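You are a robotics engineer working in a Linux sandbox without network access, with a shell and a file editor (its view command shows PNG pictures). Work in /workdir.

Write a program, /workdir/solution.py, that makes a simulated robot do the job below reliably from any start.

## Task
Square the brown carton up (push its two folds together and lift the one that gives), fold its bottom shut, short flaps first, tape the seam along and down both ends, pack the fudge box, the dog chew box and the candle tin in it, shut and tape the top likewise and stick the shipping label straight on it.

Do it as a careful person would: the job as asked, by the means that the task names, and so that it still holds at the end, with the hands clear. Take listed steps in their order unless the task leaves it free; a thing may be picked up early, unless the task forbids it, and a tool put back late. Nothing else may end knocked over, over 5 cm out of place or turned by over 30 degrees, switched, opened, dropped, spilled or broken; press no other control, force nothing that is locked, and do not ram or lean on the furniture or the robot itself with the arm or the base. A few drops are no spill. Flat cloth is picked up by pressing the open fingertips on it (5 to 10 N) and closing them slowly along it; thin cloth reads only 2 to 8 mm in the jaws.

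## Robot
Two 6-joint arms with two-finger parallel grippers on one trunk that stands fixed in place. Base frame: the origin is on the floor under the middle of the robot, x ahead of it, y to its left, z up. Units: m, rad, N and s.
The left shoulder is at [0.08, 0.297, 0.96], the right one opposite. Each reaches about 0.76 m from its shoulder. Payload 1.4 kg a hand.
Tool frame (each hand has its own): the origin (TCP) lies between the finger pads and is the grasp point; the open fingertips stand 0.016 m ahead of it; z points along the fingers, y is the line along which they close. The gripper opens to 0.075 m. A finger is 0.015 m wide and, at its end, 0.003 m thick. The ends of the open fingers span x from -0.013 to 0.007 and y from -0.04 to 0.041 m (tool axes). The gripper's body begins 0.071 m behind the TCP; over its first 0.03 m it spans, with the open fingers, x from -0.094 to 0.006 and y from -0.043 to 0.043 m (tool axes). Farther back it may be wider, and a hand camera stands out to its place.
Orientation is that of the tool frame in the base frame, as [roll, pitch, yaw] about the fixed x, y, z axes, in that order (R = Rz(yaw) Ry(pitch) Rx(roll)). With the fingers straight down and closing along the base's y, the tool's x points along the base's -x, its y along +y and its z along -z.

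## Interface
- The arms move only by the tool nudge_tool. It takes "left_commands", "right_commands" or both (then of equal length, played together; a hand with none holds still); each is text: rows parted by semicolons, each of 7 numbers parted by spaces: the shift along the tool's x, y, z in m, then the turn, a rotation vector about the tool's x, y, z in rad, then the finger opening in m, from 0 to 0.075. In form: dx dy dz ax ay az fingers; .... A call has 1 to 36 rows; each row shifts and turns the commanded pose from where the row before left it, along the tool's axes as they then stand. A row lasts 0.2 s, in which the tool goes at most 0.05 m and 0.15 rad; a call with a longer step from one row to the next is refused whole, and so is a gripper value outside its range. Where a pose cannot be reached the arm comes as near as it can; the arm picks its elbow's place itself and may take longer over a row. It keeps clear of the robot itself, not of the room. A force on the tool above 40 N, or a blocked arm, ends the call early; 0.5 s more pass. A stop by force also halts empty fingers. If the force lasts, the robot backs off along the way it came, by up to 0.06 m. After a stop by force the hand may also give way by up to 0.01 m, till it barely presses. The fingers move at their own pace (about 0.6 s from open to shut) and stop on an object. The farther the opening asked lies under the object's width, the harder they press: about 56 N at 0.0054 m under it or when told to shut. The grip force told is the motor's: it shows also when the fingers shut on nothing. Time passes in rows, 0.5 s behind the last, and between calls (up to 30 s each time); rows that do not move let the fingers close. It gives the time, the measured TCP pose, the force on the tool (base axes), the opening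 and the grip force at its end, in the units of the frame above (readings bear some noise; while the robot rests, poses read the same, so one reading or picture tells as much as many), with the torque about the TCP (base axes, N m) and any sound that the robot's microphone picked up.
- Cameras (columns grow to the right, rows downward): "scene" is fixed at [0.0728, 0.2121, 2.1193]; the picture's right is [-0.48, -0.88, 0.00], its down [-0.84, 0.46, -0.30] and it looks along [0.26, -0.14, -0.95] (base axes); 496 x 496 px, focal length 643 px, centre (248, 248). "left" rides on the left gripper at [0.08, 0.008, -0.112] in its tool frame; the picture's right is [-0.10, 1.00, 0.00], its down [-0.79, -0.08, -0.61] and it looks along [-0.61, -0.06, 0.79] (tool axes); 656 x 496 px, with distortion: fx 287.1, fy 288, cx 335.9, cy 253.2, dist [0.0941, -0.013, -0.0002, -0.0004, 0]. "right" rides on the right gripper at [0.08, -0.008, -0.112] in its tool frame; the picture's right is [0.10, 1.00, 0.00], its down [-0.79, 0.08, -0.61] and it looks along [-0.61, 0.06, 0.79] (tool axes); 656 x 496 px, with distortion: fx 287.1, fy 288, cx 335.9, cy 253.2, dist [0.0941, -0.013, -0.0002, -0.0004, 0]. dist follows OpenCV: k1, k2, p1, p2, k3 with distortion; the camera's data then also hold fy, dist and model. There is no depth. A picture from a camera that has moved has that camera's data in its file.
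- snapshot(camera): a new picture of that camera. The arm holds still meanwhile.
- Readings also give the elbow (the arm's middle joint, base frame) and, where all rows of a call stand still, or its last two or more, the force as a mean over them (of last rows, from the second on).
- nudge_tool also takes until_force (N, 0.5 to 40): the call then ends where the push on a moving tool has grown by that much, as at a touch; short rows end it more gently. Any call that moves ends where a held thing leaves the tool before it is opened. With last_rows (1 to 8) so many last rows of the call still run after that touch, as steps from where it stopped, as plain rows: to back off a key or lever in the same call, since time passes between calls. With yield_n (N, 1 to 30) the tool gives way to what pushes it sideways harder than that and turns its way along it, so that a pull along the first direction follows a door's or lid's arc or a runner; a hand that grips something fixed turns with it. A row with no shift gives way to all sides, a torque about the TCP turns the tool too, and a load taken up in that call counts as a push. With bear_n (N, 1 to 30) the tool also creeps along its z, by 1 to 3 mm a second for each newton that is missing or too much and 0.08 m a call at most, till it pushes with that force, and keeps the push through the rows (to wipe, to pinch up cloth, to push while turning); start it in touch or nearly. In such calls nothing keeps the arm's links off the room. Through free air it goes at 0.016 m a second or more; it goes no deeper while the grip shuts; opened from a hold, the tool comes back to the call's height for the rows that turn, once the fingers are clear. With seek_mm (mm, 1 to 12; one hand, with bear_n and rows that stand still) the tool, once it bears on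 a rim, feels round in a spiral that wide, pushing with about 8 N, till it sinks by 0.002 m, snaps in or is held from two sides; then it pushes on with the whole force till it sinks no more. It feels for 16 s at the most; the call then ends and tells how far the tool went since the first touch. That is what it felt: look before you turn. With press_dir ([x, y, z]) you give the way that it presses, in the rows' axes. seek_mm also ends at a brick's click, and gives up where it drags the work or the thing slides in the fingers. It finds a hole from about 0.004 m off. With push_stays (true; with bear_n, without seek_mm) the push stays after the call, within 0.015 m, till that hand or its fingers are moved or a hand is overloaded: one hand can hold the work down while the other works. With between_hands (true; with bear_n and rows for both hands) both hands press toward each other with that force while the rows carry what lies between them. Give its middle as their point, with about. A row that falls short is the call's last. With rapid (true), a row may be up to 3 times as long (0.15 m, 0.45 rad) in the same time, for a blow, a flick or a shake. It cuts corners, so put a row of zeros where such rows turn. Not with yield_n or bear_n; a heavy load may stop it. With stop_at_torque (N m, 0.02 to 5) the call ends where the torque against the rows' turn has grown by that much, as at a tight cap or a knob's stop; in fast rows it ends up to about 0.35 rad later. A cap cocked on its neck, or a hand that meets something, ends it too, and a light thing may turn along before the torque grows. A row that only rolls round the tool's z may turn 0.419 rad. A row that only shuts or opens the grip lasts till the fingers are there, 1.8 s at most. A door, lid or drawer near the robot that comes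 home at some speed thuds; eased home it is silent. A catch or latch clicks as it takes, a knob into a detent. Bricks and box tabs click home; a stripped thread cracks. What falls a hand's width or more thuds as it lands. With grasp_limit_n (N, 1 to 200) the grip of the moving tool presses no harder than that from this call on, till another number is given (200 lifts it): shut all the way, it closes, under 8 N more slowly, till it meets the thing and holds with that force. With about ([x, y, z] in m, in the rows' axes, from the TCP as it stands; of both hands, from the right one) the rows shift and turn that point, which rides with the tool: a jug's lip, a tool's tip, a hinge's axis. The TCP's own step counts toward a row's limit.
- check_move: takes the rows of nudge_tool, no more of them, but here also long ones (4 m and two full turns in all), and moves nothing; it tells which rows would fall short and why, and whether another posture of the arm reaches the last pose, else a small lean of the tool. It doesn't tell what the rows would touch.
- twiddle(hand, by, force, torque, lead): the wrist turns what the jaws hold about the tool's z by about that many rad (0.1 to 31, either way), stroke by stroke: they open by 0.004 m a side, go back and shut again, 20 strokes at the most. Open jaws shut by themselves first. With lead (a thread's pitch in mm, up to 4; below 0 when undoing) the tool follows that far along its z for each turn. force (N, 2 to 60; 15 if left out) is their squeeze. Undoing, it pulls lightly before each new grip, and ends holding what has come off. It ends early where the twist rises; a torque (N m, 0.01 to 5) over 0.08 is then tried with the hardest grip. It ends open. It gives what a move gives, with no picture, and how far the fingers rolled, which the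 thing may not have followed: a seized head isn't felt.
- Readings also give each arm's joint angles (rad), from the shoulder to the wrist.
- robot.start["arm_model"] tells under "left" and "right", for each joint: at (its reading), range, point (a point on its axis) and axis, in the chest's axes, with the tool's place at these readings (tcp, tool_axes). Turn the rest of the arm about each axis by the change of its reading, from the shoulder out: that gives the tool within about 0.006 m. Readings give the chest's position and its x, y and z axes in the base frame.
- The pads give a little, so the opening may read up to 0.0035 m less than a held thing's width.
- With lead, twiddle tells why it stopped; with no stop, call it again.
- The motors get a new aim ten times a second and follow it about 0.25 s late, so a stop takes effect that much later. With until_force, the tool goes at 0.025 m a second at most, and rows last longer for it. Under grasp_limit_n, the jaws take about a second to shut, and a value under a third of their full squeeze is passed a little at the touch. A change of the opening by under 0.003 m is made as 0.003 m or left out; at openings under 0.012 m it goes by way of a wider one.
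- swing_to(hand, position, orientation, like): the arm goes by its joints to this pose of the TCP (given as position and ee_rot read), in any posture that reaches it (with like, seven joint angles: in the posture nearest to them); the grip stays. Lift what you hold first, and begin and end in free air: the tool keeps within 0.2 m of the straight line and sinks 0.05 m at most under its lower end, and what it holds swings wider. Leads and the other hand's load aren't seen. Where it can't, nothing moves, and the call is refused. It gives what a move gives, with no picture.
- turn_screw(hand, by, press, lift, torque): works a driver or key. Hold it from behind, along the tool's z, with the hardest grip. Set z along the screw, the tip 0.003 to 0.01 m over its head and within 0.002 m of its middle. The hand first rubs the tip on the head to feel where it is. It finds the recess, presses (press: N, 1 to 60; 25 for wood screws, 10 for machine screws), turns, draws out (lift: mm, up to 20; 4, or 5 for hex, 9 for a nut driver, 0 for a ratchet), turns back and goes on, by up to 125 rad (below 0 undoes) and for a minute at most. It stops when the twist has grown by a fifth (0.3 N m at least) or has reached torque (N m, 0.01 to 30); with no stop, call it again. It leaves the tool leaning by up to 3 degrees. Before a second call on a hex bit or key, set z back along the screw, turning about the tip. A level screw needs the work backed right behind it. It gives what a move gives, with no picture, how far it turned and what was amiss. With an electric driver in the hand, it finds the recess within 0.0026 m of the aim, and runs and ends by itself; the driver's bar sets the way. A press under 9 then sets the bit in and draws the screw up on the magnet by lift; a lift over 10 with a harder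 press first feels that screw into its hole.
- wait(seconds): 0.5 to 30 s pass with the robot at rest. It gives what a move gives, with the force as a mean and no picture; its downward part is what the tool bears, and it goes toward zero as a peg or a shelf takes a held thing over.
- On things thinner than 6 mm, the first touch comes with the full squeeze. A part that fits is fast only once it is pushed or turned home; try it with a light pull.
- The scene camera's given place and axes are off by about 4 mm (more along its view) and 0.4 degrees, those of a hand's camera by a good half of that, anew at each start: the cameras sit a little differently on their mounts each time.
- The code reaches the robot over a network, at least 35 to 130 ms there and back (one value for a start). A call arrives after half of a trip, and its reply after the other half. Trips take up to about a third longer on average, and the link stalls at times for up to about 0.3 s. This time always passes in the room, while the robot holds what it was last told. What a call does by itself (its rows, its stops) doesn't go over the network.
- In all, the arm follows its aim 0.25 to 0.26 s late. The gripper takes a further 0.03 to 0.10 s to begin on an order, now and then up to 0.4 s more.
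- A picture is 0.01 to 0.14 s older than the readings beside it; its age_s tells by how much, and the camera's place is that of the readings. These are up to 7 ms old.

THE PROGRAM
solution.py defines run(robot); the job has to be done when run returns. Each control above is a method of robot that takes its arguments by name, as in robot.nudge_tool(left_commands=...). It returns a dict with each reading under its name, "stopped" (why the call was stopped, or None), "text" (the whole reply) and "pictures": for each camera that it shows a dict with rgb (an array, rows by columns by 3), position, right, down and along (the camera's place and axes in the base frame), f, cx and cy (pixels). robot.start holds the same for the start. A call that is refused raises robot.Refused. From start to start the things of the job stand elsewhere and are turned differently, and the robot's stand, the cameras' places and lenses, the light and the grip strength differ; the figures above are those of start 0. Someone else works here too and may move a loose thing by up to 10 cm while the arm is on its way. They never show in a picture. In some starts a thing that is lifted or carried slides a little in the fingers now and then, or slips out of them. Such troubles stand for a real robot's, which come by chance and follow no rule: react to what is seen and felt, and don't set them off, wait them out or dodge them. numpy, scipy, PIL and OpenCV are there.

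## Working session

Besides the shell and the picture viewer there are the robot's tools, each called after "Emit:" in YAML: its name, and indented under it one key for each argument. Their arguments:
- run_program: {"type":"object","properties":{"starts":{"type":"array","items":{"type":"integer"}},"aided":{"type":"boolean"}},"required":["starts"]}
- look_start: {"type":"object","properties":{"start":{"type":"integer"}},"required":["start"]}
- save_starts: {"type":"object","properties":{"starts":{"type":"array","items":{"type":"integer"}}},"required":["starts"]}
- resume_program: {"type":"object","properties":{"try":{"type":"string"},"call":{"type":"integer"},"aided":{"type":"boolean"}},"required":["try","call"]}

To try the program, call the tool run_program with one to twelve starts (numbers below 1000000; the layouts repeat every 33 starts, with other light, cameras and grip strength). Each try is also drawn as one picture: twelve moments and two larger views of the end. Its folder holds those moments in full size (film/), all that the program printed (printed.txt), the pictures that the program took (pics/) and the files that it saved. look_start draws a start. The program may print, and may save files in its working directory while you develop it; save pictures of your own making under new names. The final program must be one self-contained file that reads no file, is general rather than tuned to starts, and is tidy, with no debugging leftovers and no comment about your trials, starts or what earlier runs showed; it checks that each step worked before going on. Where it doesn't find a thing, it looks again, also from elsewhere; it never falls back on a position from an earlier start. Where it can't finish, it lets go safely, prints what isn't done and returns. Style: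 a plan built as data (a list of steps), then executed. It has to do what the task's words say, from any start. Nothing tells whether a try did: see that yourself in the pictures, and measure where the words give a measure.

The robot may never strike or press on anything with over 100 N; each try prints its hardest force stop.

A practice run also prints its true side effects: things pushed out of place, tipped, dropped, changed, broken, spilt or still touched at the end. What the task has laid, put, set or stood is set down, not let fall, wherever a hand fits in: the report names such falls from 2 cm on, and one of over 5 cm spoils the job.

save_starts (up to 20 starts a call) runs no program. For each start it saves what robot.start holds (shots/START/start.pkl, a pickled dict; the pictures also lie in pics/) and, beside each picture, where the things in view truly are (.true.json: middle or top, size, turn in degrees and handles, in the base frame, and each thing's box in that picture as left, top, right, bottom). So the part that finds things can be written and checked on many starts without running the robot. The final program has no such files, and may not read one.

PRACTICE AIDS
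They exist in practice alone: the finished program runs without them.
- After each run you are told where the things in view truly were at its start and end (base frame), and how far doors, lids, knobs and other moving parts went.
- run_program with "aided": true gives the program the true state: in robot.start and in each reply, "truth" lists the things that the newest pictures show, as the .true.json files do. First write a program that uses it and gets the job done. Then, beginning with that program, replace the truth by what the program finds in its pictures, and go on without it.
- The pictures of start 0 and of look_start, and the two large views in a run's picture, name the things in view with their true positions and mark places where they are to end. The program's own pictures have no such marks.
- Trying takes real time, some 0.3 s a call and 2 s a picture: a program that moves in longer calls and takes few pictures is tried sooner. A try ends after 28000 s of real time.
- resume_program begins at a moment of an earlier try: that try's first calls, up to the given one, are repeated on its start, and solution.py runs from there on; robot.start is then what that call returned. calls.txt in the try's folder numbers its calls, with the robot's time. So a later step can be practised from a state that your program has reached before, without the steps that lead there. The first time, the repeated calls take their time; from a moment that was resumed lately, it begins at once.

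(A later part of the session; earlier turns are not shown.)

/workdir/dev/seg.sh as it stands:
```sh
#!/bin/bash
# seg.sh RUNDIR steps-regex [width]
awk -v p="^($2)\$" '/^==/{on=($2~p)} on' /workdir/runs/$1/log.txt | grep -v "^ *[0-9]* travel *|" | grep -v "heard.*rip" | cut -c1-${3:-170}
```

View /workdir/v/a.png

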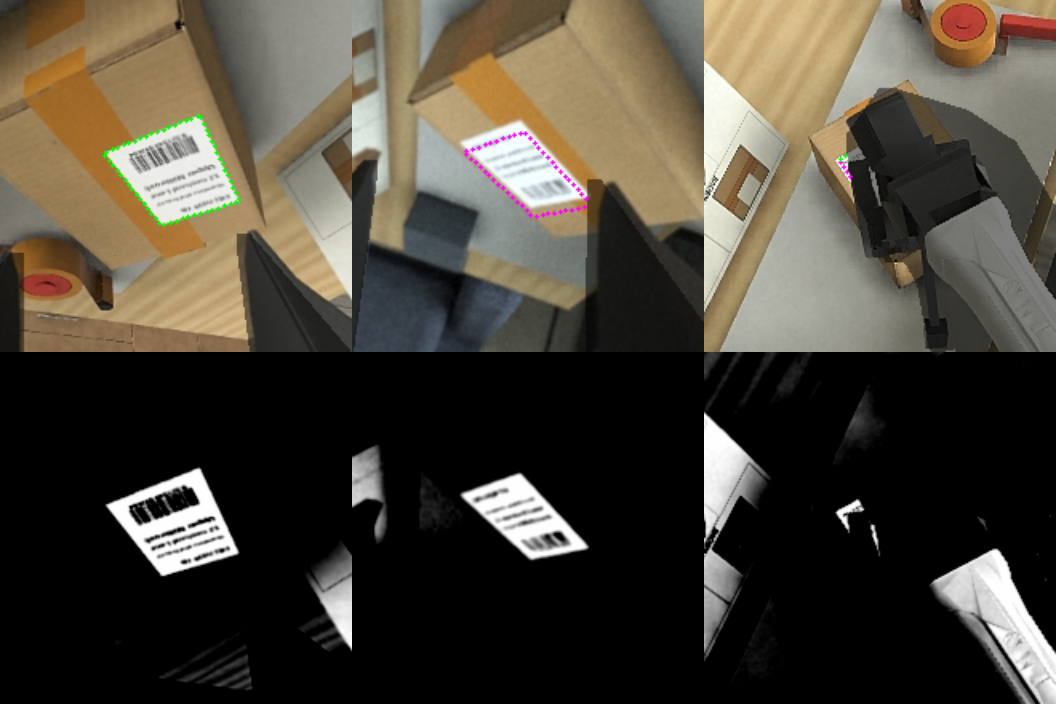

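```bash
cd /workdir && dev/seg.sh 105_start107 19 150 | grep -v "pick\|set_do\|put_ba\|carry\|let_go" | head -90; cat dev/t56.py
```

```text
== 19 tape the top
   306 hold_s |l e-1,0,3 w75 z932
   307 hold_s bt=62 ft=62 lt=89 rt=89 |l e8,-10,25 w75 z881
   308 hold_s bt=90 ft=90 lt=90 rt=90 |l e29,-34,56 w54 z851
  #38 carton 426,-106,52,90,93,96,91,91 s0.39 d0.3 err 2,-5,0,-1,3,6,1,1
  #39 tap 413,-522,38 s0.76 d0.3 err 2,-5,0
  #40 tap 413,-521,38 s0.83 d0.2 err 2,-5,0
   318 take_g C[485,-36,800 y-38 t90] G[409,-520,904 y38 t3] |r e-9,0,-17 w22 z886
   319 take_g G[482,-403,1066 y115 t90] |r e-2,-2,-28 w22 z1123
  take_gun -1,1,-4,2,-38,7 s0.80
   322 roll_s true(-8,-169,-41 th-20) mine(-2,-167,-37 th-20) |r e-3,-3,-27 w22 z988
   323 roll_s true(0,-143,-42 th-19) mine(4,-135,-37 th-20) |r e25,-25,-15 w22 z989
   324 roll_s true(-1,-142,-33 th-19) mine(5,-135,-27 th-19) |r e26,-24,-20 w22 z999
   325 roll_s true(-2,-142,-18 th-17) mine(5,-134,-13 th-18) |r e26,-24,-19 w22 z1015
   326 roll_s true(2,-143,-8 th-16) mine(6,-134,-3 th-17) |r e27,-24,-19 w22 z1027
   327 roll_s true(-4,-83,19 th-25) mine(-2,-79,23 th-25) |r e5,-4,-17 w22 z1039
   328 roll_s true(-7,-95,11 th-2) mine(-2,-91,13 th-2) |r e-7,5,-4 w22 z1058
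   329 roll_s true(-7,-60,11 th6) mine(0,-54,13 th5) |r e1,-1,-2 w22 z1062
   330 roll_s true(-7,-60,11 th6) mine(1,-54,13 th5) |l e-1,-1,4 w55 z899
   331 roll_s true(-7,-60,11 th6) mine(1,-53,13 th5) |l e27,-34,64 w0 z854
   332 roll_s true(-5,79,12 th38) mine(1,87,12 th37) |l e28,-34,64 w0 z853 |r e1,-1,1 w22 z1039
   333 roll_s true(-7,100,13 th45) mine(-3,110,11 th44) |l e27,-34,64 w0 z853 |r e1,-3,-2 w22 z1025
   334 roll_s true(-5,138,0 th52) mine(-5,146,-2 th51) |l e27,-34,64 w0 z853 |r e-4,-1,-21 w22 z997
   335 roll_s C[486,-36,800 y-38 t90] true(-21,96,13 th60) mine(-17,102,11 th58) |l e30,-39,68 w0 z853 |r e-6,6,-9 w22 z992
   336 roll_s true(-26,90,13 th61) mine(-19,95,9 th60) |l e30,-39,68 w0 z853 |r e-3,4,-1 w22 z987
   337 roll_s true(-25,81,13 th65) mine(-18,87,8 th63) |l e30,-39,68 w0 z853 |r e-1,4,11 w22 z977
   338 roll_s true(-20,69,12 th49) mine(-6,74,10 th47) |l e28,-39,67 w0 z853 |r e3,-3,11 w22 z1018
   339 roll_s true(-11,166,53 th11) mine(-7,170,56 th10) |l e22,-36,64 w0 z853 |r e-4,-2,-39 w22 z1104
   heard 340 snap
   340 roll_s true(-10,-197,49 th-5) mine(-3,-194,53 th-5) |l e22,-36,64 w0 z853 |r e-3,-2,-31 w22 z1096
   341 roll_s true(-10,-197,49 th-5) mine(-3,-194,54 th-5) |l e-3,0,-1 w0 z912
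   342 travel G[484,-401,1063 y166 t88] |r e-4,0,-29 w22 z1119
   344 travel G[418,-516,810 y38 t3] |r e-12,-2,-12 w22 z787
  #41 tap 406,-519,39 s0.70 d0.3 err 3,-4,1
  #42 carton 429,-107,52,91,90,98,91,91 s0.68 d0.4 err 3,-5,0,0,0,8,1,0
  tape_cover [1.   1.   0.25]
  tape_cover [1.   1.   0.12]
  TROUBLE the tape does not run along the seam and down both ends
  #45 carton 429,-107,53,91,90,100,94,90 s0.70 d0.4 err 3,-5,0,0,0,10,4,0
  #46 carton 429,-107,53,91,91,101,91,90 s0.70 d0.4 err 3,-5,0,0,1,11,1,0
  tape_cover [1.   1.   0.25]
  tape_cover [1.   1.   0.12]
   373 hold_s |l e1,2,2 w75 z932
   374 hold_s |l e0,0,3 w75 z858
   375 hold_s |l e20,-24,56 w55 z851
  #49 carton 428,-106,52,90,95,97,91,90 s0.43 d0.3 err 2,-4,0,-1,5,7,1,0
  #50 tap 406,-520,39 s0.73 d0.3 err 2,-5,0
  #51 tap 406,-519,39 s0.82 d0.2 err 3,-4,1
   385 take_g G[402,-520,902 y38 t3] |r e-7,-1,-19 w22 z884
   386 take_g C[486,-37,800 y-38 t90] G[482,-404,1066 y119 t90] |r e-2,-3,-30 w22 z1121
  take_gun -3,0,-4,2,-40,7 s0.79
   389 roll_s true(-8,-171,-42 th-20) mine(-2,-169,-38 th-20) |r e-2,-4,-27 w22 z986
   390 roll_s true(-2,-143,-43 th-19) mine(3,-136,-38 th-20) |r e26,-26,-17 w22 z985
   391 roll_s true(1,-142,-34 th-19) mine(5,-135,-29 th-19) |r e26,-25,-22 w22 z996
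   392 roll_s true(-1,-143,-20 th-17) mine(4,-136,-14 th-18) |r e27,-25,-21 w22 z1012
   393 roll_s true(-1,-142,-10 th-17) mine(4,-135,-5 th-17) |r e28,-25,-22 w22 z1023
   394 roll_s true(-4,-79,12 th-26) mine(-3,-78,15 th-25) |r e5,-4,-26 w22 z1028
   395 roll_s true(-7,-97,11 th-2) mine(-1,-93,13 th-2) |r e-6,4,-4 w22 z1057
   396 roll_s true(-4,-63,12 th6) mine(2,-57,14 th6) |r e3,-1,-1 w22 z1061
   397 roll_s true(-4,-63,11 th6) mine(2,-57,14 th6) |l e-1,-1,3 w55 z897
   398 roll_s true(-6,-61,11 th6) mine(2,-57,14 th6) |l e28,-35,64 w0 z853
   399 roll_s true(-4,76,13 th38) mine(2,84,12 th37) |l e29,-35,64 w0 z853 |r e3,-2,1 w22 z1037
   400 roll_s true(-7,98,13 th46) mine(-2,107,11 th44) |l e29,-35,64 w0 z853 |r e3,-5,-2 w22 z1023
   401 roll_s true(-5,134,-1 th53) mine(-6,143,-3 th51) |l e29,-35,64 w0 z853 |r e-2,-4,-23 w22 z993
   402 roll_s true(-2,131,-6 th53) mine(2,135,-7 th52) |l e31,-40,68 w0 z853 |r e-19,22,-10 w22 z989
   403 roll_s true(0,131,-18 th53) mine(3,135,-19 th52) |l e31,-40,68 w0 z853 |r e-18,22,-9 w22 z977
   404 roll_s true(0,133,-38 th52) mine(4,136,-38 th52) |l e31,-40,68 w0 z853 |r e-18,22,-6 w22 z959
   405 roll_s C[487,-37,800 y-38 t90] true(2,133,-40 th38) mine(6,136,-38 th37) |l e28,-38,67 w0 z853 |r e-20,20,-17 w22 z987
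   406 roll_s true(-13,165,51 th12) mine(-7,169,54 th10) |l e23,-36,64 w0 z853 |r e-5,-2,-41 w22 z1100
   407 roll_s true(-7,-196,49 th-6) mine(-1,-195,53 th-5) |l e23,-36,64 w0 z853 |r e-1,-2,-31 w22 z1094
   408 roll_s true(-7,-196,49 th-6) mine(-1,-195,54 th-5) |l e-2,0,-3 w0 z911
   409 travel G[486,-401,1063 y165 t88] |r e-1,-2,-28 w22 z1118
   411 travel G[413,-515,809 y39 t3] |r e-10,-3,-12 w22 z786
  #52 tap 402,-520,39 s0.71 d0.3 err 2,-5,0
  #53 carton 430,-108,53,91,90,91,91,90 s0.68 d0.4 err 3,-5,0,0,0,1,1,0
  tape_cover [1. 1. 1.]
  tape_cover [1. 1. 1.]
   419 END t868 cpu6
from lib import *
import sys
ims=[]
for run in sys.argv[1:]:
  D=sorted(glob.glob('/workdir/runs/%s*'%run),key=len)[0]
  for k,L in enumerate(pickle.load(open(D+'/looks.pkl','rb'))):
    if L['kind']!='tape': continue
    b,V,L=replay(run,k); C=frame(b.carton,b.shape.hinge+.002); down = np.outer(np.linspace(-0.03, -0.004, 8), UP)
    print(run,k,np.round(tape_cover(b,V),2),[(v.place[:3,3]*1000).astype(int) for v in V],[round(float(unit(carried(inverse(C), v.place[:3, 3]) - (down - HALF_LENGTH * Y).mean(0)) @ -Y),2) for v in V])
    for v in V[:2]:
        im=cv2.undistort(v.pic['rgb'],v.K,np.array(v.pic.get('dist',np.zeros(5))))[...,::-1].copy(); im[v.free==0]//=2
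        for pts in (down-HALF_LENGTH*Y,down+HALF_LENGTH*Y):
            for p in v.project(carried(C, pts[:, None] + np.outer([-0.06, -0.012, 0.012, 0.06], X))).reshape(-1,2): cv2.circle(im,tuple(int(a) for a in p),1,(255,0,0),-1)
        ims.append(im)
    break
tile(ims,2)
```

```bash
cd /workdir && for d in runs/105_* runs/101_*; do awk -v n=$(basename $d) '/roll_s|roll /{ if (match($0,/true\([^)]*\)/)) { s=substr($0,RSTART+5,RLENGTH-6); split(s,a,/[, ]/); match($0,/mine\([^)]*\)/); m=substr($0,RSTART+5,RLENGTH-6); split(m,b,/[, ]/); if (a[4]=="th43"||a[4]=="th44"||a[4]=="th45"||a[4]=="th46"||a[4]=="th47") {if(k==0){k=1; line=""}} ; if(k>0){line=line" "a[1]","a[2]","a[3]"("b[3]")"; k++; if(k==7){print n,line; k=-1}} } } /take_gun/{k=0}' $d/log.txt; done | cut -c1-130
```

```text
105_start101  -3,105,14(18) 0,145,-8(-2) -1,135,-9(-4) 1,135,-20(-15) 2,135,-39(-34) 2,137,-46(-39)
105_start101  -2,100,13(17) -1,140,-6(-1) 2,134,-8(-3) 4,134,-20(-15) 2,135,-38(-33) 5,134,-41(-36)
105_start105  -2,106,15(13) -3,143,-2(-3) -3,135,-6(-6) -3,136,-18(-17) -1,135,-36(-37) 1,136,-42(-41)
105_start105  -5,102,14(11) -5,141,-4(-4) -1,134,-6(-7) -2,132,-16(-18) -1,135,-38(-39) 3,134,-40(-39)
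105_start107  -5,105,15(13) -5,141,0(-2) 0,134,0(-1) 2,134,-12(-14) 2,136,-34(-34) 3,134,-39(-39)
105_start107  -7,100,13(11) -5,138,0(-2) -21,96,13(11) -26,90,13(9) -25,81,13(8) -20,69,12(10)
105_start107  -7,98,13(11) -5,134,-1(-3) -2,131,-6(-7) 0,131,-18(-19) 0,133,-38(-38) 2,133,-40(-38)
105_start111  0,104,14(14) -2,143,-8(-7) -5,134,-12(-11) -2,135,-23(-21) 0,134,-42(-41) 1,135,-48(-45)
105_start111  -7,98,13(13) -9,135,-5(-3) -2,134,-13(-11) -4,133,-24(-23) -4,134,-43(-42) -1,136,-46(-43)
105_start113  2,103,16(14) 2,141,-4(-3) 4,135,-10(-8) 5,135,-19(-18) 6,137,-42(-39) 5,136,-45(-41)
105_start113  -2,100,13(13) 1,138,-5(-2) 5,132,-9(-8) 7,133,-22(-20) 8,134,-45(-42) 10,134,-45(-41)
105_start114  -3,107,15(14) -5,141,-5(-6) -3,136,-7(-6) -1,136,-17(-15) 1,136,-39(-37) 1,135,-45(-42)
105_start114  -6,100,13(12) -12,137,-4(-3) -6,129,-8(-6) -6,127,-17(-17) -5,129,-39(-38) -4,130,-42(-39)
105_start115  4,108,14(12) 5,144,-1(-3) 4,133,-2(-4) 7,135,-17(-18) 6,135,-36(-37) 9,135,-41(-41)
105_start115  2,106,13(11) 7,143,0(-1) 6,125,8(6) 10,125,7(5) 15,123,8(3) 25,124,7(4)
105_start116  2,104,14(13) 3,140,-4(-4) 6,134,-8(-9) 6,134,-20(-20) 7,134,-39(-39) 8,136,-46(-43)
105_start116  -6,99,13(11) -6,133,-3(-3) -2,133,-11(-10) -2,131,-21(-22) -2,133,-42(-41) 1,135,-44(-41)
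105_start117  -1,106,14(15) -1,144,-7(-6) 0,136,-10(-8) -1,136,-20(-18) 1,136,-41(-39) 0,136,-44(-42)
105_start117  -11,101,12(12) -10,140,-5(-5) -10,133,-10(-8) -9,132,-20(-19) -8,131,-41(-40) -4,133,-43(-41)
105_start118  -2,107,15(14) -3,143,-4(-5) 1,134,-8(-6) 2,134,-18(-17) 2,134,-37(-37) 1,136,-45(-42)
105_start118  -7,104,13(12) -10,142,-8(-7) -8,134,-7(-7) -6,134,-19(-19) -6,134,-40(-40) -3,135,-44(-42)
```

```bash
cd /workdir && cat src/f_goods.py
```

```text
from e_carton import *

# ---------------------------------------------------------------- handling the goods and the tape gun

Good = namedtuple("Good", "hand height lean berth")
GOODS = {FUDGE: Good("left", 0.036, -20, (0.036, -0.055)), CHEWS: Good("left", 0.04, -20, (-0.036, -0.055)),
         TIN: Good("right", 0.04, -30, (0, 0.062))}
ROLLER, MIDDLE = np.array([0.14, -0.048, 0.029]), np.array([0.01, 0, 0.029])
TAPING_GRASP = tip([-0.055, -0.018, 0.005], dipped(X, 78), x=X)
MOVING_GRASPS = [tip([x, -0.018, 0.014], dipped(X, pitch), x=-X) for x in (-0.06, -0.08) for pitch in (90, 78, 66)]
RIGHTING_GRASPS = [tip(carried(ON_EDGE, [0.037, 0.01, 0.027]) - 0.031 * dipped(X, pitch), dipped(X, pitch), x=X)
                   for pitch in (85, 95, 105)]


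def rolling(y, z, tilt):
    """The tape gun, nose down, with its roller at this place."""
    R = np.array([[0, 0, -1], [-sin(tilt), -cos(tilt), 0], [-cos(tilt), sin(tilt), 0]])
    return pose([0, y, z] - R @ ROLLER, R)


GUN_READY = frame([0.46, -0.36, 29]) @ rolling(0, 0.18, 0)


def grasp_of(name, heading, lean, offset=0.0):
    """The hand on one of the goods, with its camera toward this heading."""
    R = axes(-UP * cos(lean) + level(heading) * sin(lean), x=level(heading))
    return pose(offset * level(heading) + UP * (GOODS[name].height - 0.006), R)


def grasps_of(name, leans):
    if name == TIN:
        return [grasp_of(name, heading, lean) for lean in leans for heading in range(0, 360, 30)]
    return [grasp_of(name, heading, lean, offset) for lean in leans for heading in (0, 180) for offset in (0.008, 0.022)]


def hand_for(name):
    return GOODS[name].hand if name in GOODS else "right"


def jaws_for(bench, name):
    return np.clip(max(THINGS[name].width, bench.things[name].width) + 0.018, 0.055, OPEN)


def best_grasp(bench, name, grasps, *places, others=None):
    """The grasp that is best in reach and clear of other things at all these places, or None."""
    others = bench.bodies(name) + bench.carton_body() if others is None else others
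    best, rating = None, 0
    for H in grasps:
        poses = [frame(x) @ H for x in places]
        pieces = [np.vstack([p, p + UP * 0.06]) for T in poses for p in hand_pieces(T, jaws_for(bench, name))]
        clear = min(room(pieces, others), 0.012) - 0.002
        if clear > 0:
            ease = min(bench.rig.ease(hand_for(name), *poses, *[shifted(T, UP * 0.05) for T in poses]), 0.17)
            if ease * clear > rating:
                best, rating = H, ease * clear
            if rating > 0.00169:
                break
    return best


def moved(name, before, now):
    """Whether two places of a thing differ by more than the open fingers allow."""
    return np.linalg.norm(np.r_[now[:2] - before[:2], 0.001 * wrap(now[2] - before[2], 360 if name == GUN else 180)]) > 0.012


def pick(bench, name, grasps, *also_at):
    """Hovers over a thing, lowers the fingers round it, grips if it is still there and gives the grasp."""
    rig, hand, hidden = bench.rig, hand_for(name), False
    for _ in range(5):
        seen = bench.place(name)
        H = best_grasp(bench, name, grasps, seen, *also_at)
        if H is None:
            raise Trouble("the hand has no room at the " + name)
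        hover = shifted(frame(seen) @ H, UP * 0.075)
        bench.travel({hand: jaws_for(bench, name)}, **{hand: hover})
        bench.find(name, hand)
        now = bench.places[name].copy()
        if moved(name, seen, now):
            hidden = False
            continue
        if gap(rig.aimed(hand), hover)[0] > 0.03:
            hidden = True
            bench.travel({hand: jaws_for(bench, name)}, **{hand: hover})
        now[2] = seen[2] + wrap(now[2] - seen[2], 180)
        T = frame(now) @ H
        rig.move(step=0.015, rest=1, **{hand: [shifted(T, UP * 0.045), T]})
        there = hidden or bench.spot(name, bench.look(hand), [now]) and not moved(name, now, bench.places[name])
        if there and rig.lag(hand) < 0.012:
            break
        hidden, bench.places[name] = not there, now
        rig.move(step=0.025, **{hand: shifted(T, UP * 0.075)})
    else:
        raise Trouble("the %s does not lie still" % name)
    rig.grip(200 if name == GUN else 15, **{hand: 0})
    bench.homes.setdefault(name, now)
    del bench.places[name]
    bench.held = Held(hand, name, H, now)
    check_held(bench)
    return H


def still_held(bench):
    return any(-0.007 < bench.rig.width(bench.held.hand) - thing.width < 0.005 for thing in postures(bench.held.name))


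def check_held(bench):
    if not still_held(bench):
        raise Trouble("the %s is not between the fingers" % bench.held.name)


def loaded(bench, G, force=np.zeros(3)):
    """The pose to aim for so that the held thing rests at G, with this force on the tape gun's roller."""
    hand, name, grasp, _ = bench.held
    return bench.rig.braced(hand, G @ grasp, (carried(G, MIDDLE), -UP * (5 if name == GUN else 1.5)), (carried(G, ROLLER), force))


def set_down(bench, place):
    """Lowers the held thing from just above a place on the board, lets go and looks where it lies."""
    rig, (hand, name, grasp, _) = bench.rig, bench.held
    T = frame(place) @ grasp
    rig.move(step=0.008, rest=1, **{hand: shifted(T, -UP * 0.002)})
    rig.grip(200, **{hand: jaws_for(bench, name)})
    bench.held = None
    bench.places[name] = bench.last_seen[name] = place.copy()
    rig.move(step=0.025, rest=1, **{hand: shifted(T, UP * 0.085)})
    bench.find(name, hand)
    if np.linalg.norm(bench.places[name][:2] - place[:2]) > 0.02:
        raise Trouble("the %s is not where it was put" % name)


def put_back(bench):
    """Takes the held thing back to where it was picked up."""
    rig, (hand, name, grasp, origin) = bench.rig, bench.held
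    G = frame(origin)
    if name == GUN and (rig.at(hand) @ inverse(grasp))[2, 2] < 0.7:
        bench.travel(right=loaded(bench, GUN_READY))
        rig.move(turn=5.7, right=loaded(bench, shifted(G, UP * 0.13)))
    bench.travel(**{hand: loaded(bench, shifted(G, UP * 0.03))})
    set_down(bench, origin)


def way_out(bench):
    """The shortest shift along the board after which the thing just gripped can be lifted freely."""
    own, others = bench.body(bench.held.name, bench.held.origin), bench.bodies() + bench.carton_body()
    shifts = [level(heading) * distance for distance in (0, 0.025, 0.05) for heading in range(0, 360, 45)]
    return max(shifts, key=lambda d: min(room([np.vstack([p + d / 2, p + d]) for p in own], others), 0.003) +
               min(room([np.vstack([p + d, p + d + UP * 0.1]) for p in own], others), 0.006))


def carry(bench, name, grasps, target):
    """Lifts a thing just clear of the others, and sets it down at another place on the board."""
    rig, hand = bench.rig, hand_for(name)
    H = pick(bench, name, grasps, target)
    start, end, out = frame(bench.held.origin) @ H, frame(target) @ H, way_out(bench)
    swept = [np.vstack([p + out, q]) for p, q in zip(bench.load(hand, start), bench.load(hand, end))]
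    passed = [p[:, 2].max() - BOARD for p in bench.bodies() + bench.carton_body() if room(swept, [p]) < 0.01]
    height = UP * (max(passed, default=0) + 0.02)
    rig.move(step=0.015, turn=4.6, rest=1, **{hand: [shifted(start, UP * 0.008), shifted(start, out + UP * 0.008),
                                                     shifted(start, out + height), shifted(end, height)]})
    check_held(bench)
    set_down(bench, target)


def on_board(bench, pieces, overhang):
    corners = carried(inverse(frame(bench.board)), np.vstack(pieces))
    return (np.abs(corners[:, :2]) < np.array([0.185, 0.46]) + overhang).all()


def places_near(bench, x, headings):
    """Places all over the board, the nearest to x first."""
    grid = itertools.product(np.arange(-0.16, 0.17, 0.02), np.arange(-0.44, 0.45, 0.02))
    spots = [carried(frame(bench.board), [a, b, 0])[:2] for a, b in grid]
    places = [np.r_[spot, heading] for spot in spots for heading in headings(spot)]
    return sorted(places, key=lambda p: np.linalg.norm((p - x) * [1, 1, 0.0007]))


def set_aside(bench, name, needed):
    """Moves one of the goods to the nearest place that is not needed and from which it can be packed."""
    here, grasps = bench.places[name], grasps_of(name, (0, -20, 20, 35))
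    grasps = [H for H in grasps if best_grasp(bench, name, [H], here) is not None]
    taken = needed + bench.bodies(name) + bench.carton_body()
    for x in places_near(bench, here, lambda _: [here[2]] if name == TIN else here[2] + np.arange(-90, 91, 30)):
        pieces = bench.body(name, x)
        if grasps and on_board(bench, pieces, 0) and room(pieces, taken) > 0.018 \
                and best_grasp(bench, name, grasps_of(name, [GOODS[name].lean]), x) is not None \
                and best_grasp(bench, name, grasps, x) is not None:
            return carry(bench, name, grasps, x)
    raise Trouble("there is no free place for the " + name)


def gun_berth(bench):
    """The nearest place where the tape gun lies so that the wrist can take it for taping."""
    shoulder, home = bench.rig.arm["right"].points[0], bench.homes.get(GUN, bench.place(GUN))
    busy = [carried(frame(work_spot(bench.board, purpose)), drum(0, 0, 0.19, (0, 0.2))) for purpose in ("taping", "folding")]
    for x in places_near(bench, home, lambda spot: [heading_of(spot - shoulder[:2]) + 68]):
        pieces = body(THINGS[GUN], x)
        if on_board(bench, pieces[1:], 0.01) and room(pieces, busy) > 0.01 \
                and best_grasp(bench, GUN, [TAPING_GRASP], x, others=[]) is not None \
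                and best_grasp(bench, GUN, MOVING_GRASPS, x, home, others=[]) is not None:
            return x
    raise Trouble("the tape gun is out of reach")


def lay_gun_flat(bench):
    """If the tape gun stands on edge, lifts it, rolls it back onto its side and slips the fingers off it."""
    rig, shoulder = bench.rig, bench.rig.arm["right"].points[0]
    bench.place(GUN)
    if bench.things[GUN] is not TIPPED[GUN]:
        return
    H = pick(bench, GUN, RIGHTING_GRASPS)
    leaning = pose(0.065 * Y, rot(X, -17)) @ pose(-0.065 * Y) @ inverse(ON_EDGE)
    others = bench.bodies() + bench.carton_body()
    for x in places_near(bench, bench.homes[GUN], lambda spot: heading_of(spot - shoulder[:2]) - np.arange(60, 151, 30)):
        pieces, down = body(THINGS[GUN], x), frame(x) @ leaning @ H
        off = shifted(down, -0.085 * level(heading_of(down[:3, 2])))
        if on_board(bench, pieces, 0) and room(pieces + hand_pieces(down, OPEN) + hand_pieces(off, OPEN), others) > 0.02 \
                and rig.ease("right", down, off, shifted(down, UP * 0.1)) > 0.05 \
                and best_grasp(bench, GUN, MOVING_GRASPS, x, bench.homes[GUN]) is not None:
            break
    else:
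        raise Trouble("there is no free place for the tape gun")
    rig.move(step=0.02, right=shifted(rig.aimed("right"), UP * 0.12))
    bench.travel(right=loaded(bench, shifted(frame(x) @ leaning, UP * 0.06)))
    rig.move(step=0.008, rest=1, right=down)
    check_held(bench)
    bench.held, bench.things[GUN], bench.last_seen[GUN] = None, THINGS[GUN], x
    rig.grip(right=OPEN)
    rig.move(step=0.012, right=off)
    rig.move(step=0.02, right=shifted(off, UP * 0.12))
    carry(bench, GUN, MOVING_GRASPS, gun_berth(bench))


def flat_target(bench):
    """Where the flat carton has to lie for squaring: where it is, if the hands can work there."""
    feeder = bench.body(LABEL, bench.place(LABEL))
    middle = bench.board + [np.clip(0.44 - bench.board[0], -0.08, -0.03), -0.01, 0]
    for x, leeway, ease in ((bench.carton, 0.003, 0.08), (middle, 0.02, 0.2)):
        C = frame(under_wall(x))
        if abs(x[2]) < 10 and x[0] < min(0.5, bench.board[0] + 0.04) and bench.rig.ease("right", C @ fold_finger(0.3, 33)) > ease \
                and room(hand_pieces(C @ stop_finger(0.13, -0.002, 38), 0), feeder) > leeway:
            return x
    return middle + [0, -0.025, 0]


def make_room(bench):
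    """Moves goods out of the way of the work, and slides the flat carton to where it can be squared."""
    for _ in range(7):
        flat = flat_target(bench)
        C, W = frame(under_wall(flat)), frame(work_spot(bench.board, "squaring") + UP * flat[2])
        needed = [np.vstack(FLAT(x)["brown"]) for x in np.linspace(bench.carton, flat, 7)]
        needed += hand_pieces(C @ stop_finger(0.13, -0.002, 38), 0) + hand_pieces(C @ fold_finger(0.43, 0), 0)
        needed += hand_pieces(W @ stop_finger(0.125, 0.009, 55), 0)
        needed += [np.vstack([carried(T, box((-0.137, 0.137), (-0.15, 0.125), (0, 0.1))) for T in (C, W)])]
        needed += [carried(frame(work_spot(bench.board, purpose)), drum(0, 0, 0.16, (0, 0.2)))
                   for purpose in ("folding", "taping", "packing")]
        berth = gun_berth(bench)
        needed += bench.body(GUN, berth) + hand_pieces(frame(berth) @ TAPING_GRASP, jaws_for(bench, GUN))
        in_way = [name for name in GOODS if room(bench.body(name, bench.place(name)), needed) < 0.006]
        if in_way:
            free = [name for name in in_way if best_grasp(bench, name, grasps_of(name, (0, -20, 20)), bench.places[name]) is not None]
            set_aside(bench, (free + in_way)[0], needed)
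        elif flat is not bench.carton:
            drag(bench, flat)
            bench.find_carton()
        else:
            return
    raise Trouble("things stay in the way")


def pack(bench, name):
    """Takes one of the goods and sets it down in its berth on the carton's floor."""
    rig, good = bench.rig, GOODS[name]
    hand, grasps = good.hand, grasps_of(name, [good.lean])
    bench.park(*[h for h in HANDS if h != hand])
    if name not in bench.places and is_packed(bench, name):
        return
    if best_grasp(bench, name, grasps, bench.place(name)) is None:
        set_aside(bench, name, [])
    H = pick(bench, name, grasps)
    start, out = frame(bench.held.origin) @ H, way_out(bench)
    C = frame(bench.carton, 0.008) @ pose([0, 0, 0], rot(UP, SIDE[hand] * 90 - heading_of(H[:3, 0])))
    across, along = good.berth

    def inside(x, y, z, load=1.5):
        T = shifted(C, rot(UP, bench.carton[2]) @ [x, y, z]) @ H
        return rig.braced(hand, T, (T[:3, 3], -UP * load))
    entry = along + SIDE[hand] * 0.008
    rig.move(step=0.02, **{hand: [shifted(start, UP * 0.008), shifted(start, out + UP * 0.008), shifted(start, out + UP * 0.05)]})
    check_held(bench)
    rig.move(rest=1, **{hand: [shifted(start, out + UP * 0.225), inside(0, entry, 0.22)]})
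    check_held(bench)
    rig.move(step=0.02, rest=1, **{hand: [inside(0, entry, 0.12), inside(across / 3.6, entry, 0.065)]})
    rig.move(step=0.012, rest=1, **{hand: [inside(across, along, 0.05), inside(across, along, 0.01), inside(across, along, -0.006, 0)]})
    check_held(bench)
    bench.held = None
    rig.grip(200, **{hand: rig.width(hand) + 0.009})
    rig.move(step=0.02, **{hand: [inside(0.95 * across, along, 0.04, 0), inside(0, entry, 0.08, 0), inside(0, entry, 0.22, 0)]})
    if not is_packed(bench, name):
        raise Trouble("the %s is not in the carton" % name)


def is_packed(bench, name):
    """Looks into the carton, and tells whether the thing lies there below the rim."""
    hand, C = GOODS[name].hand, frame(bench.carton)
    bench.watch([hand], carried(C, [0, GOODS[name].berth[1], 0.04]), (-0.04, 0.1, 0.32))
    view, = bench.look(hand)
    inner = view.cover([carried(C, box((-0.083, 0.083), (-0.118, 0.118), (0.008, 0.05)))])
    return np.sum(inner * view.free * (view.like(THINGS[name].colour) > 0)) > 250
```

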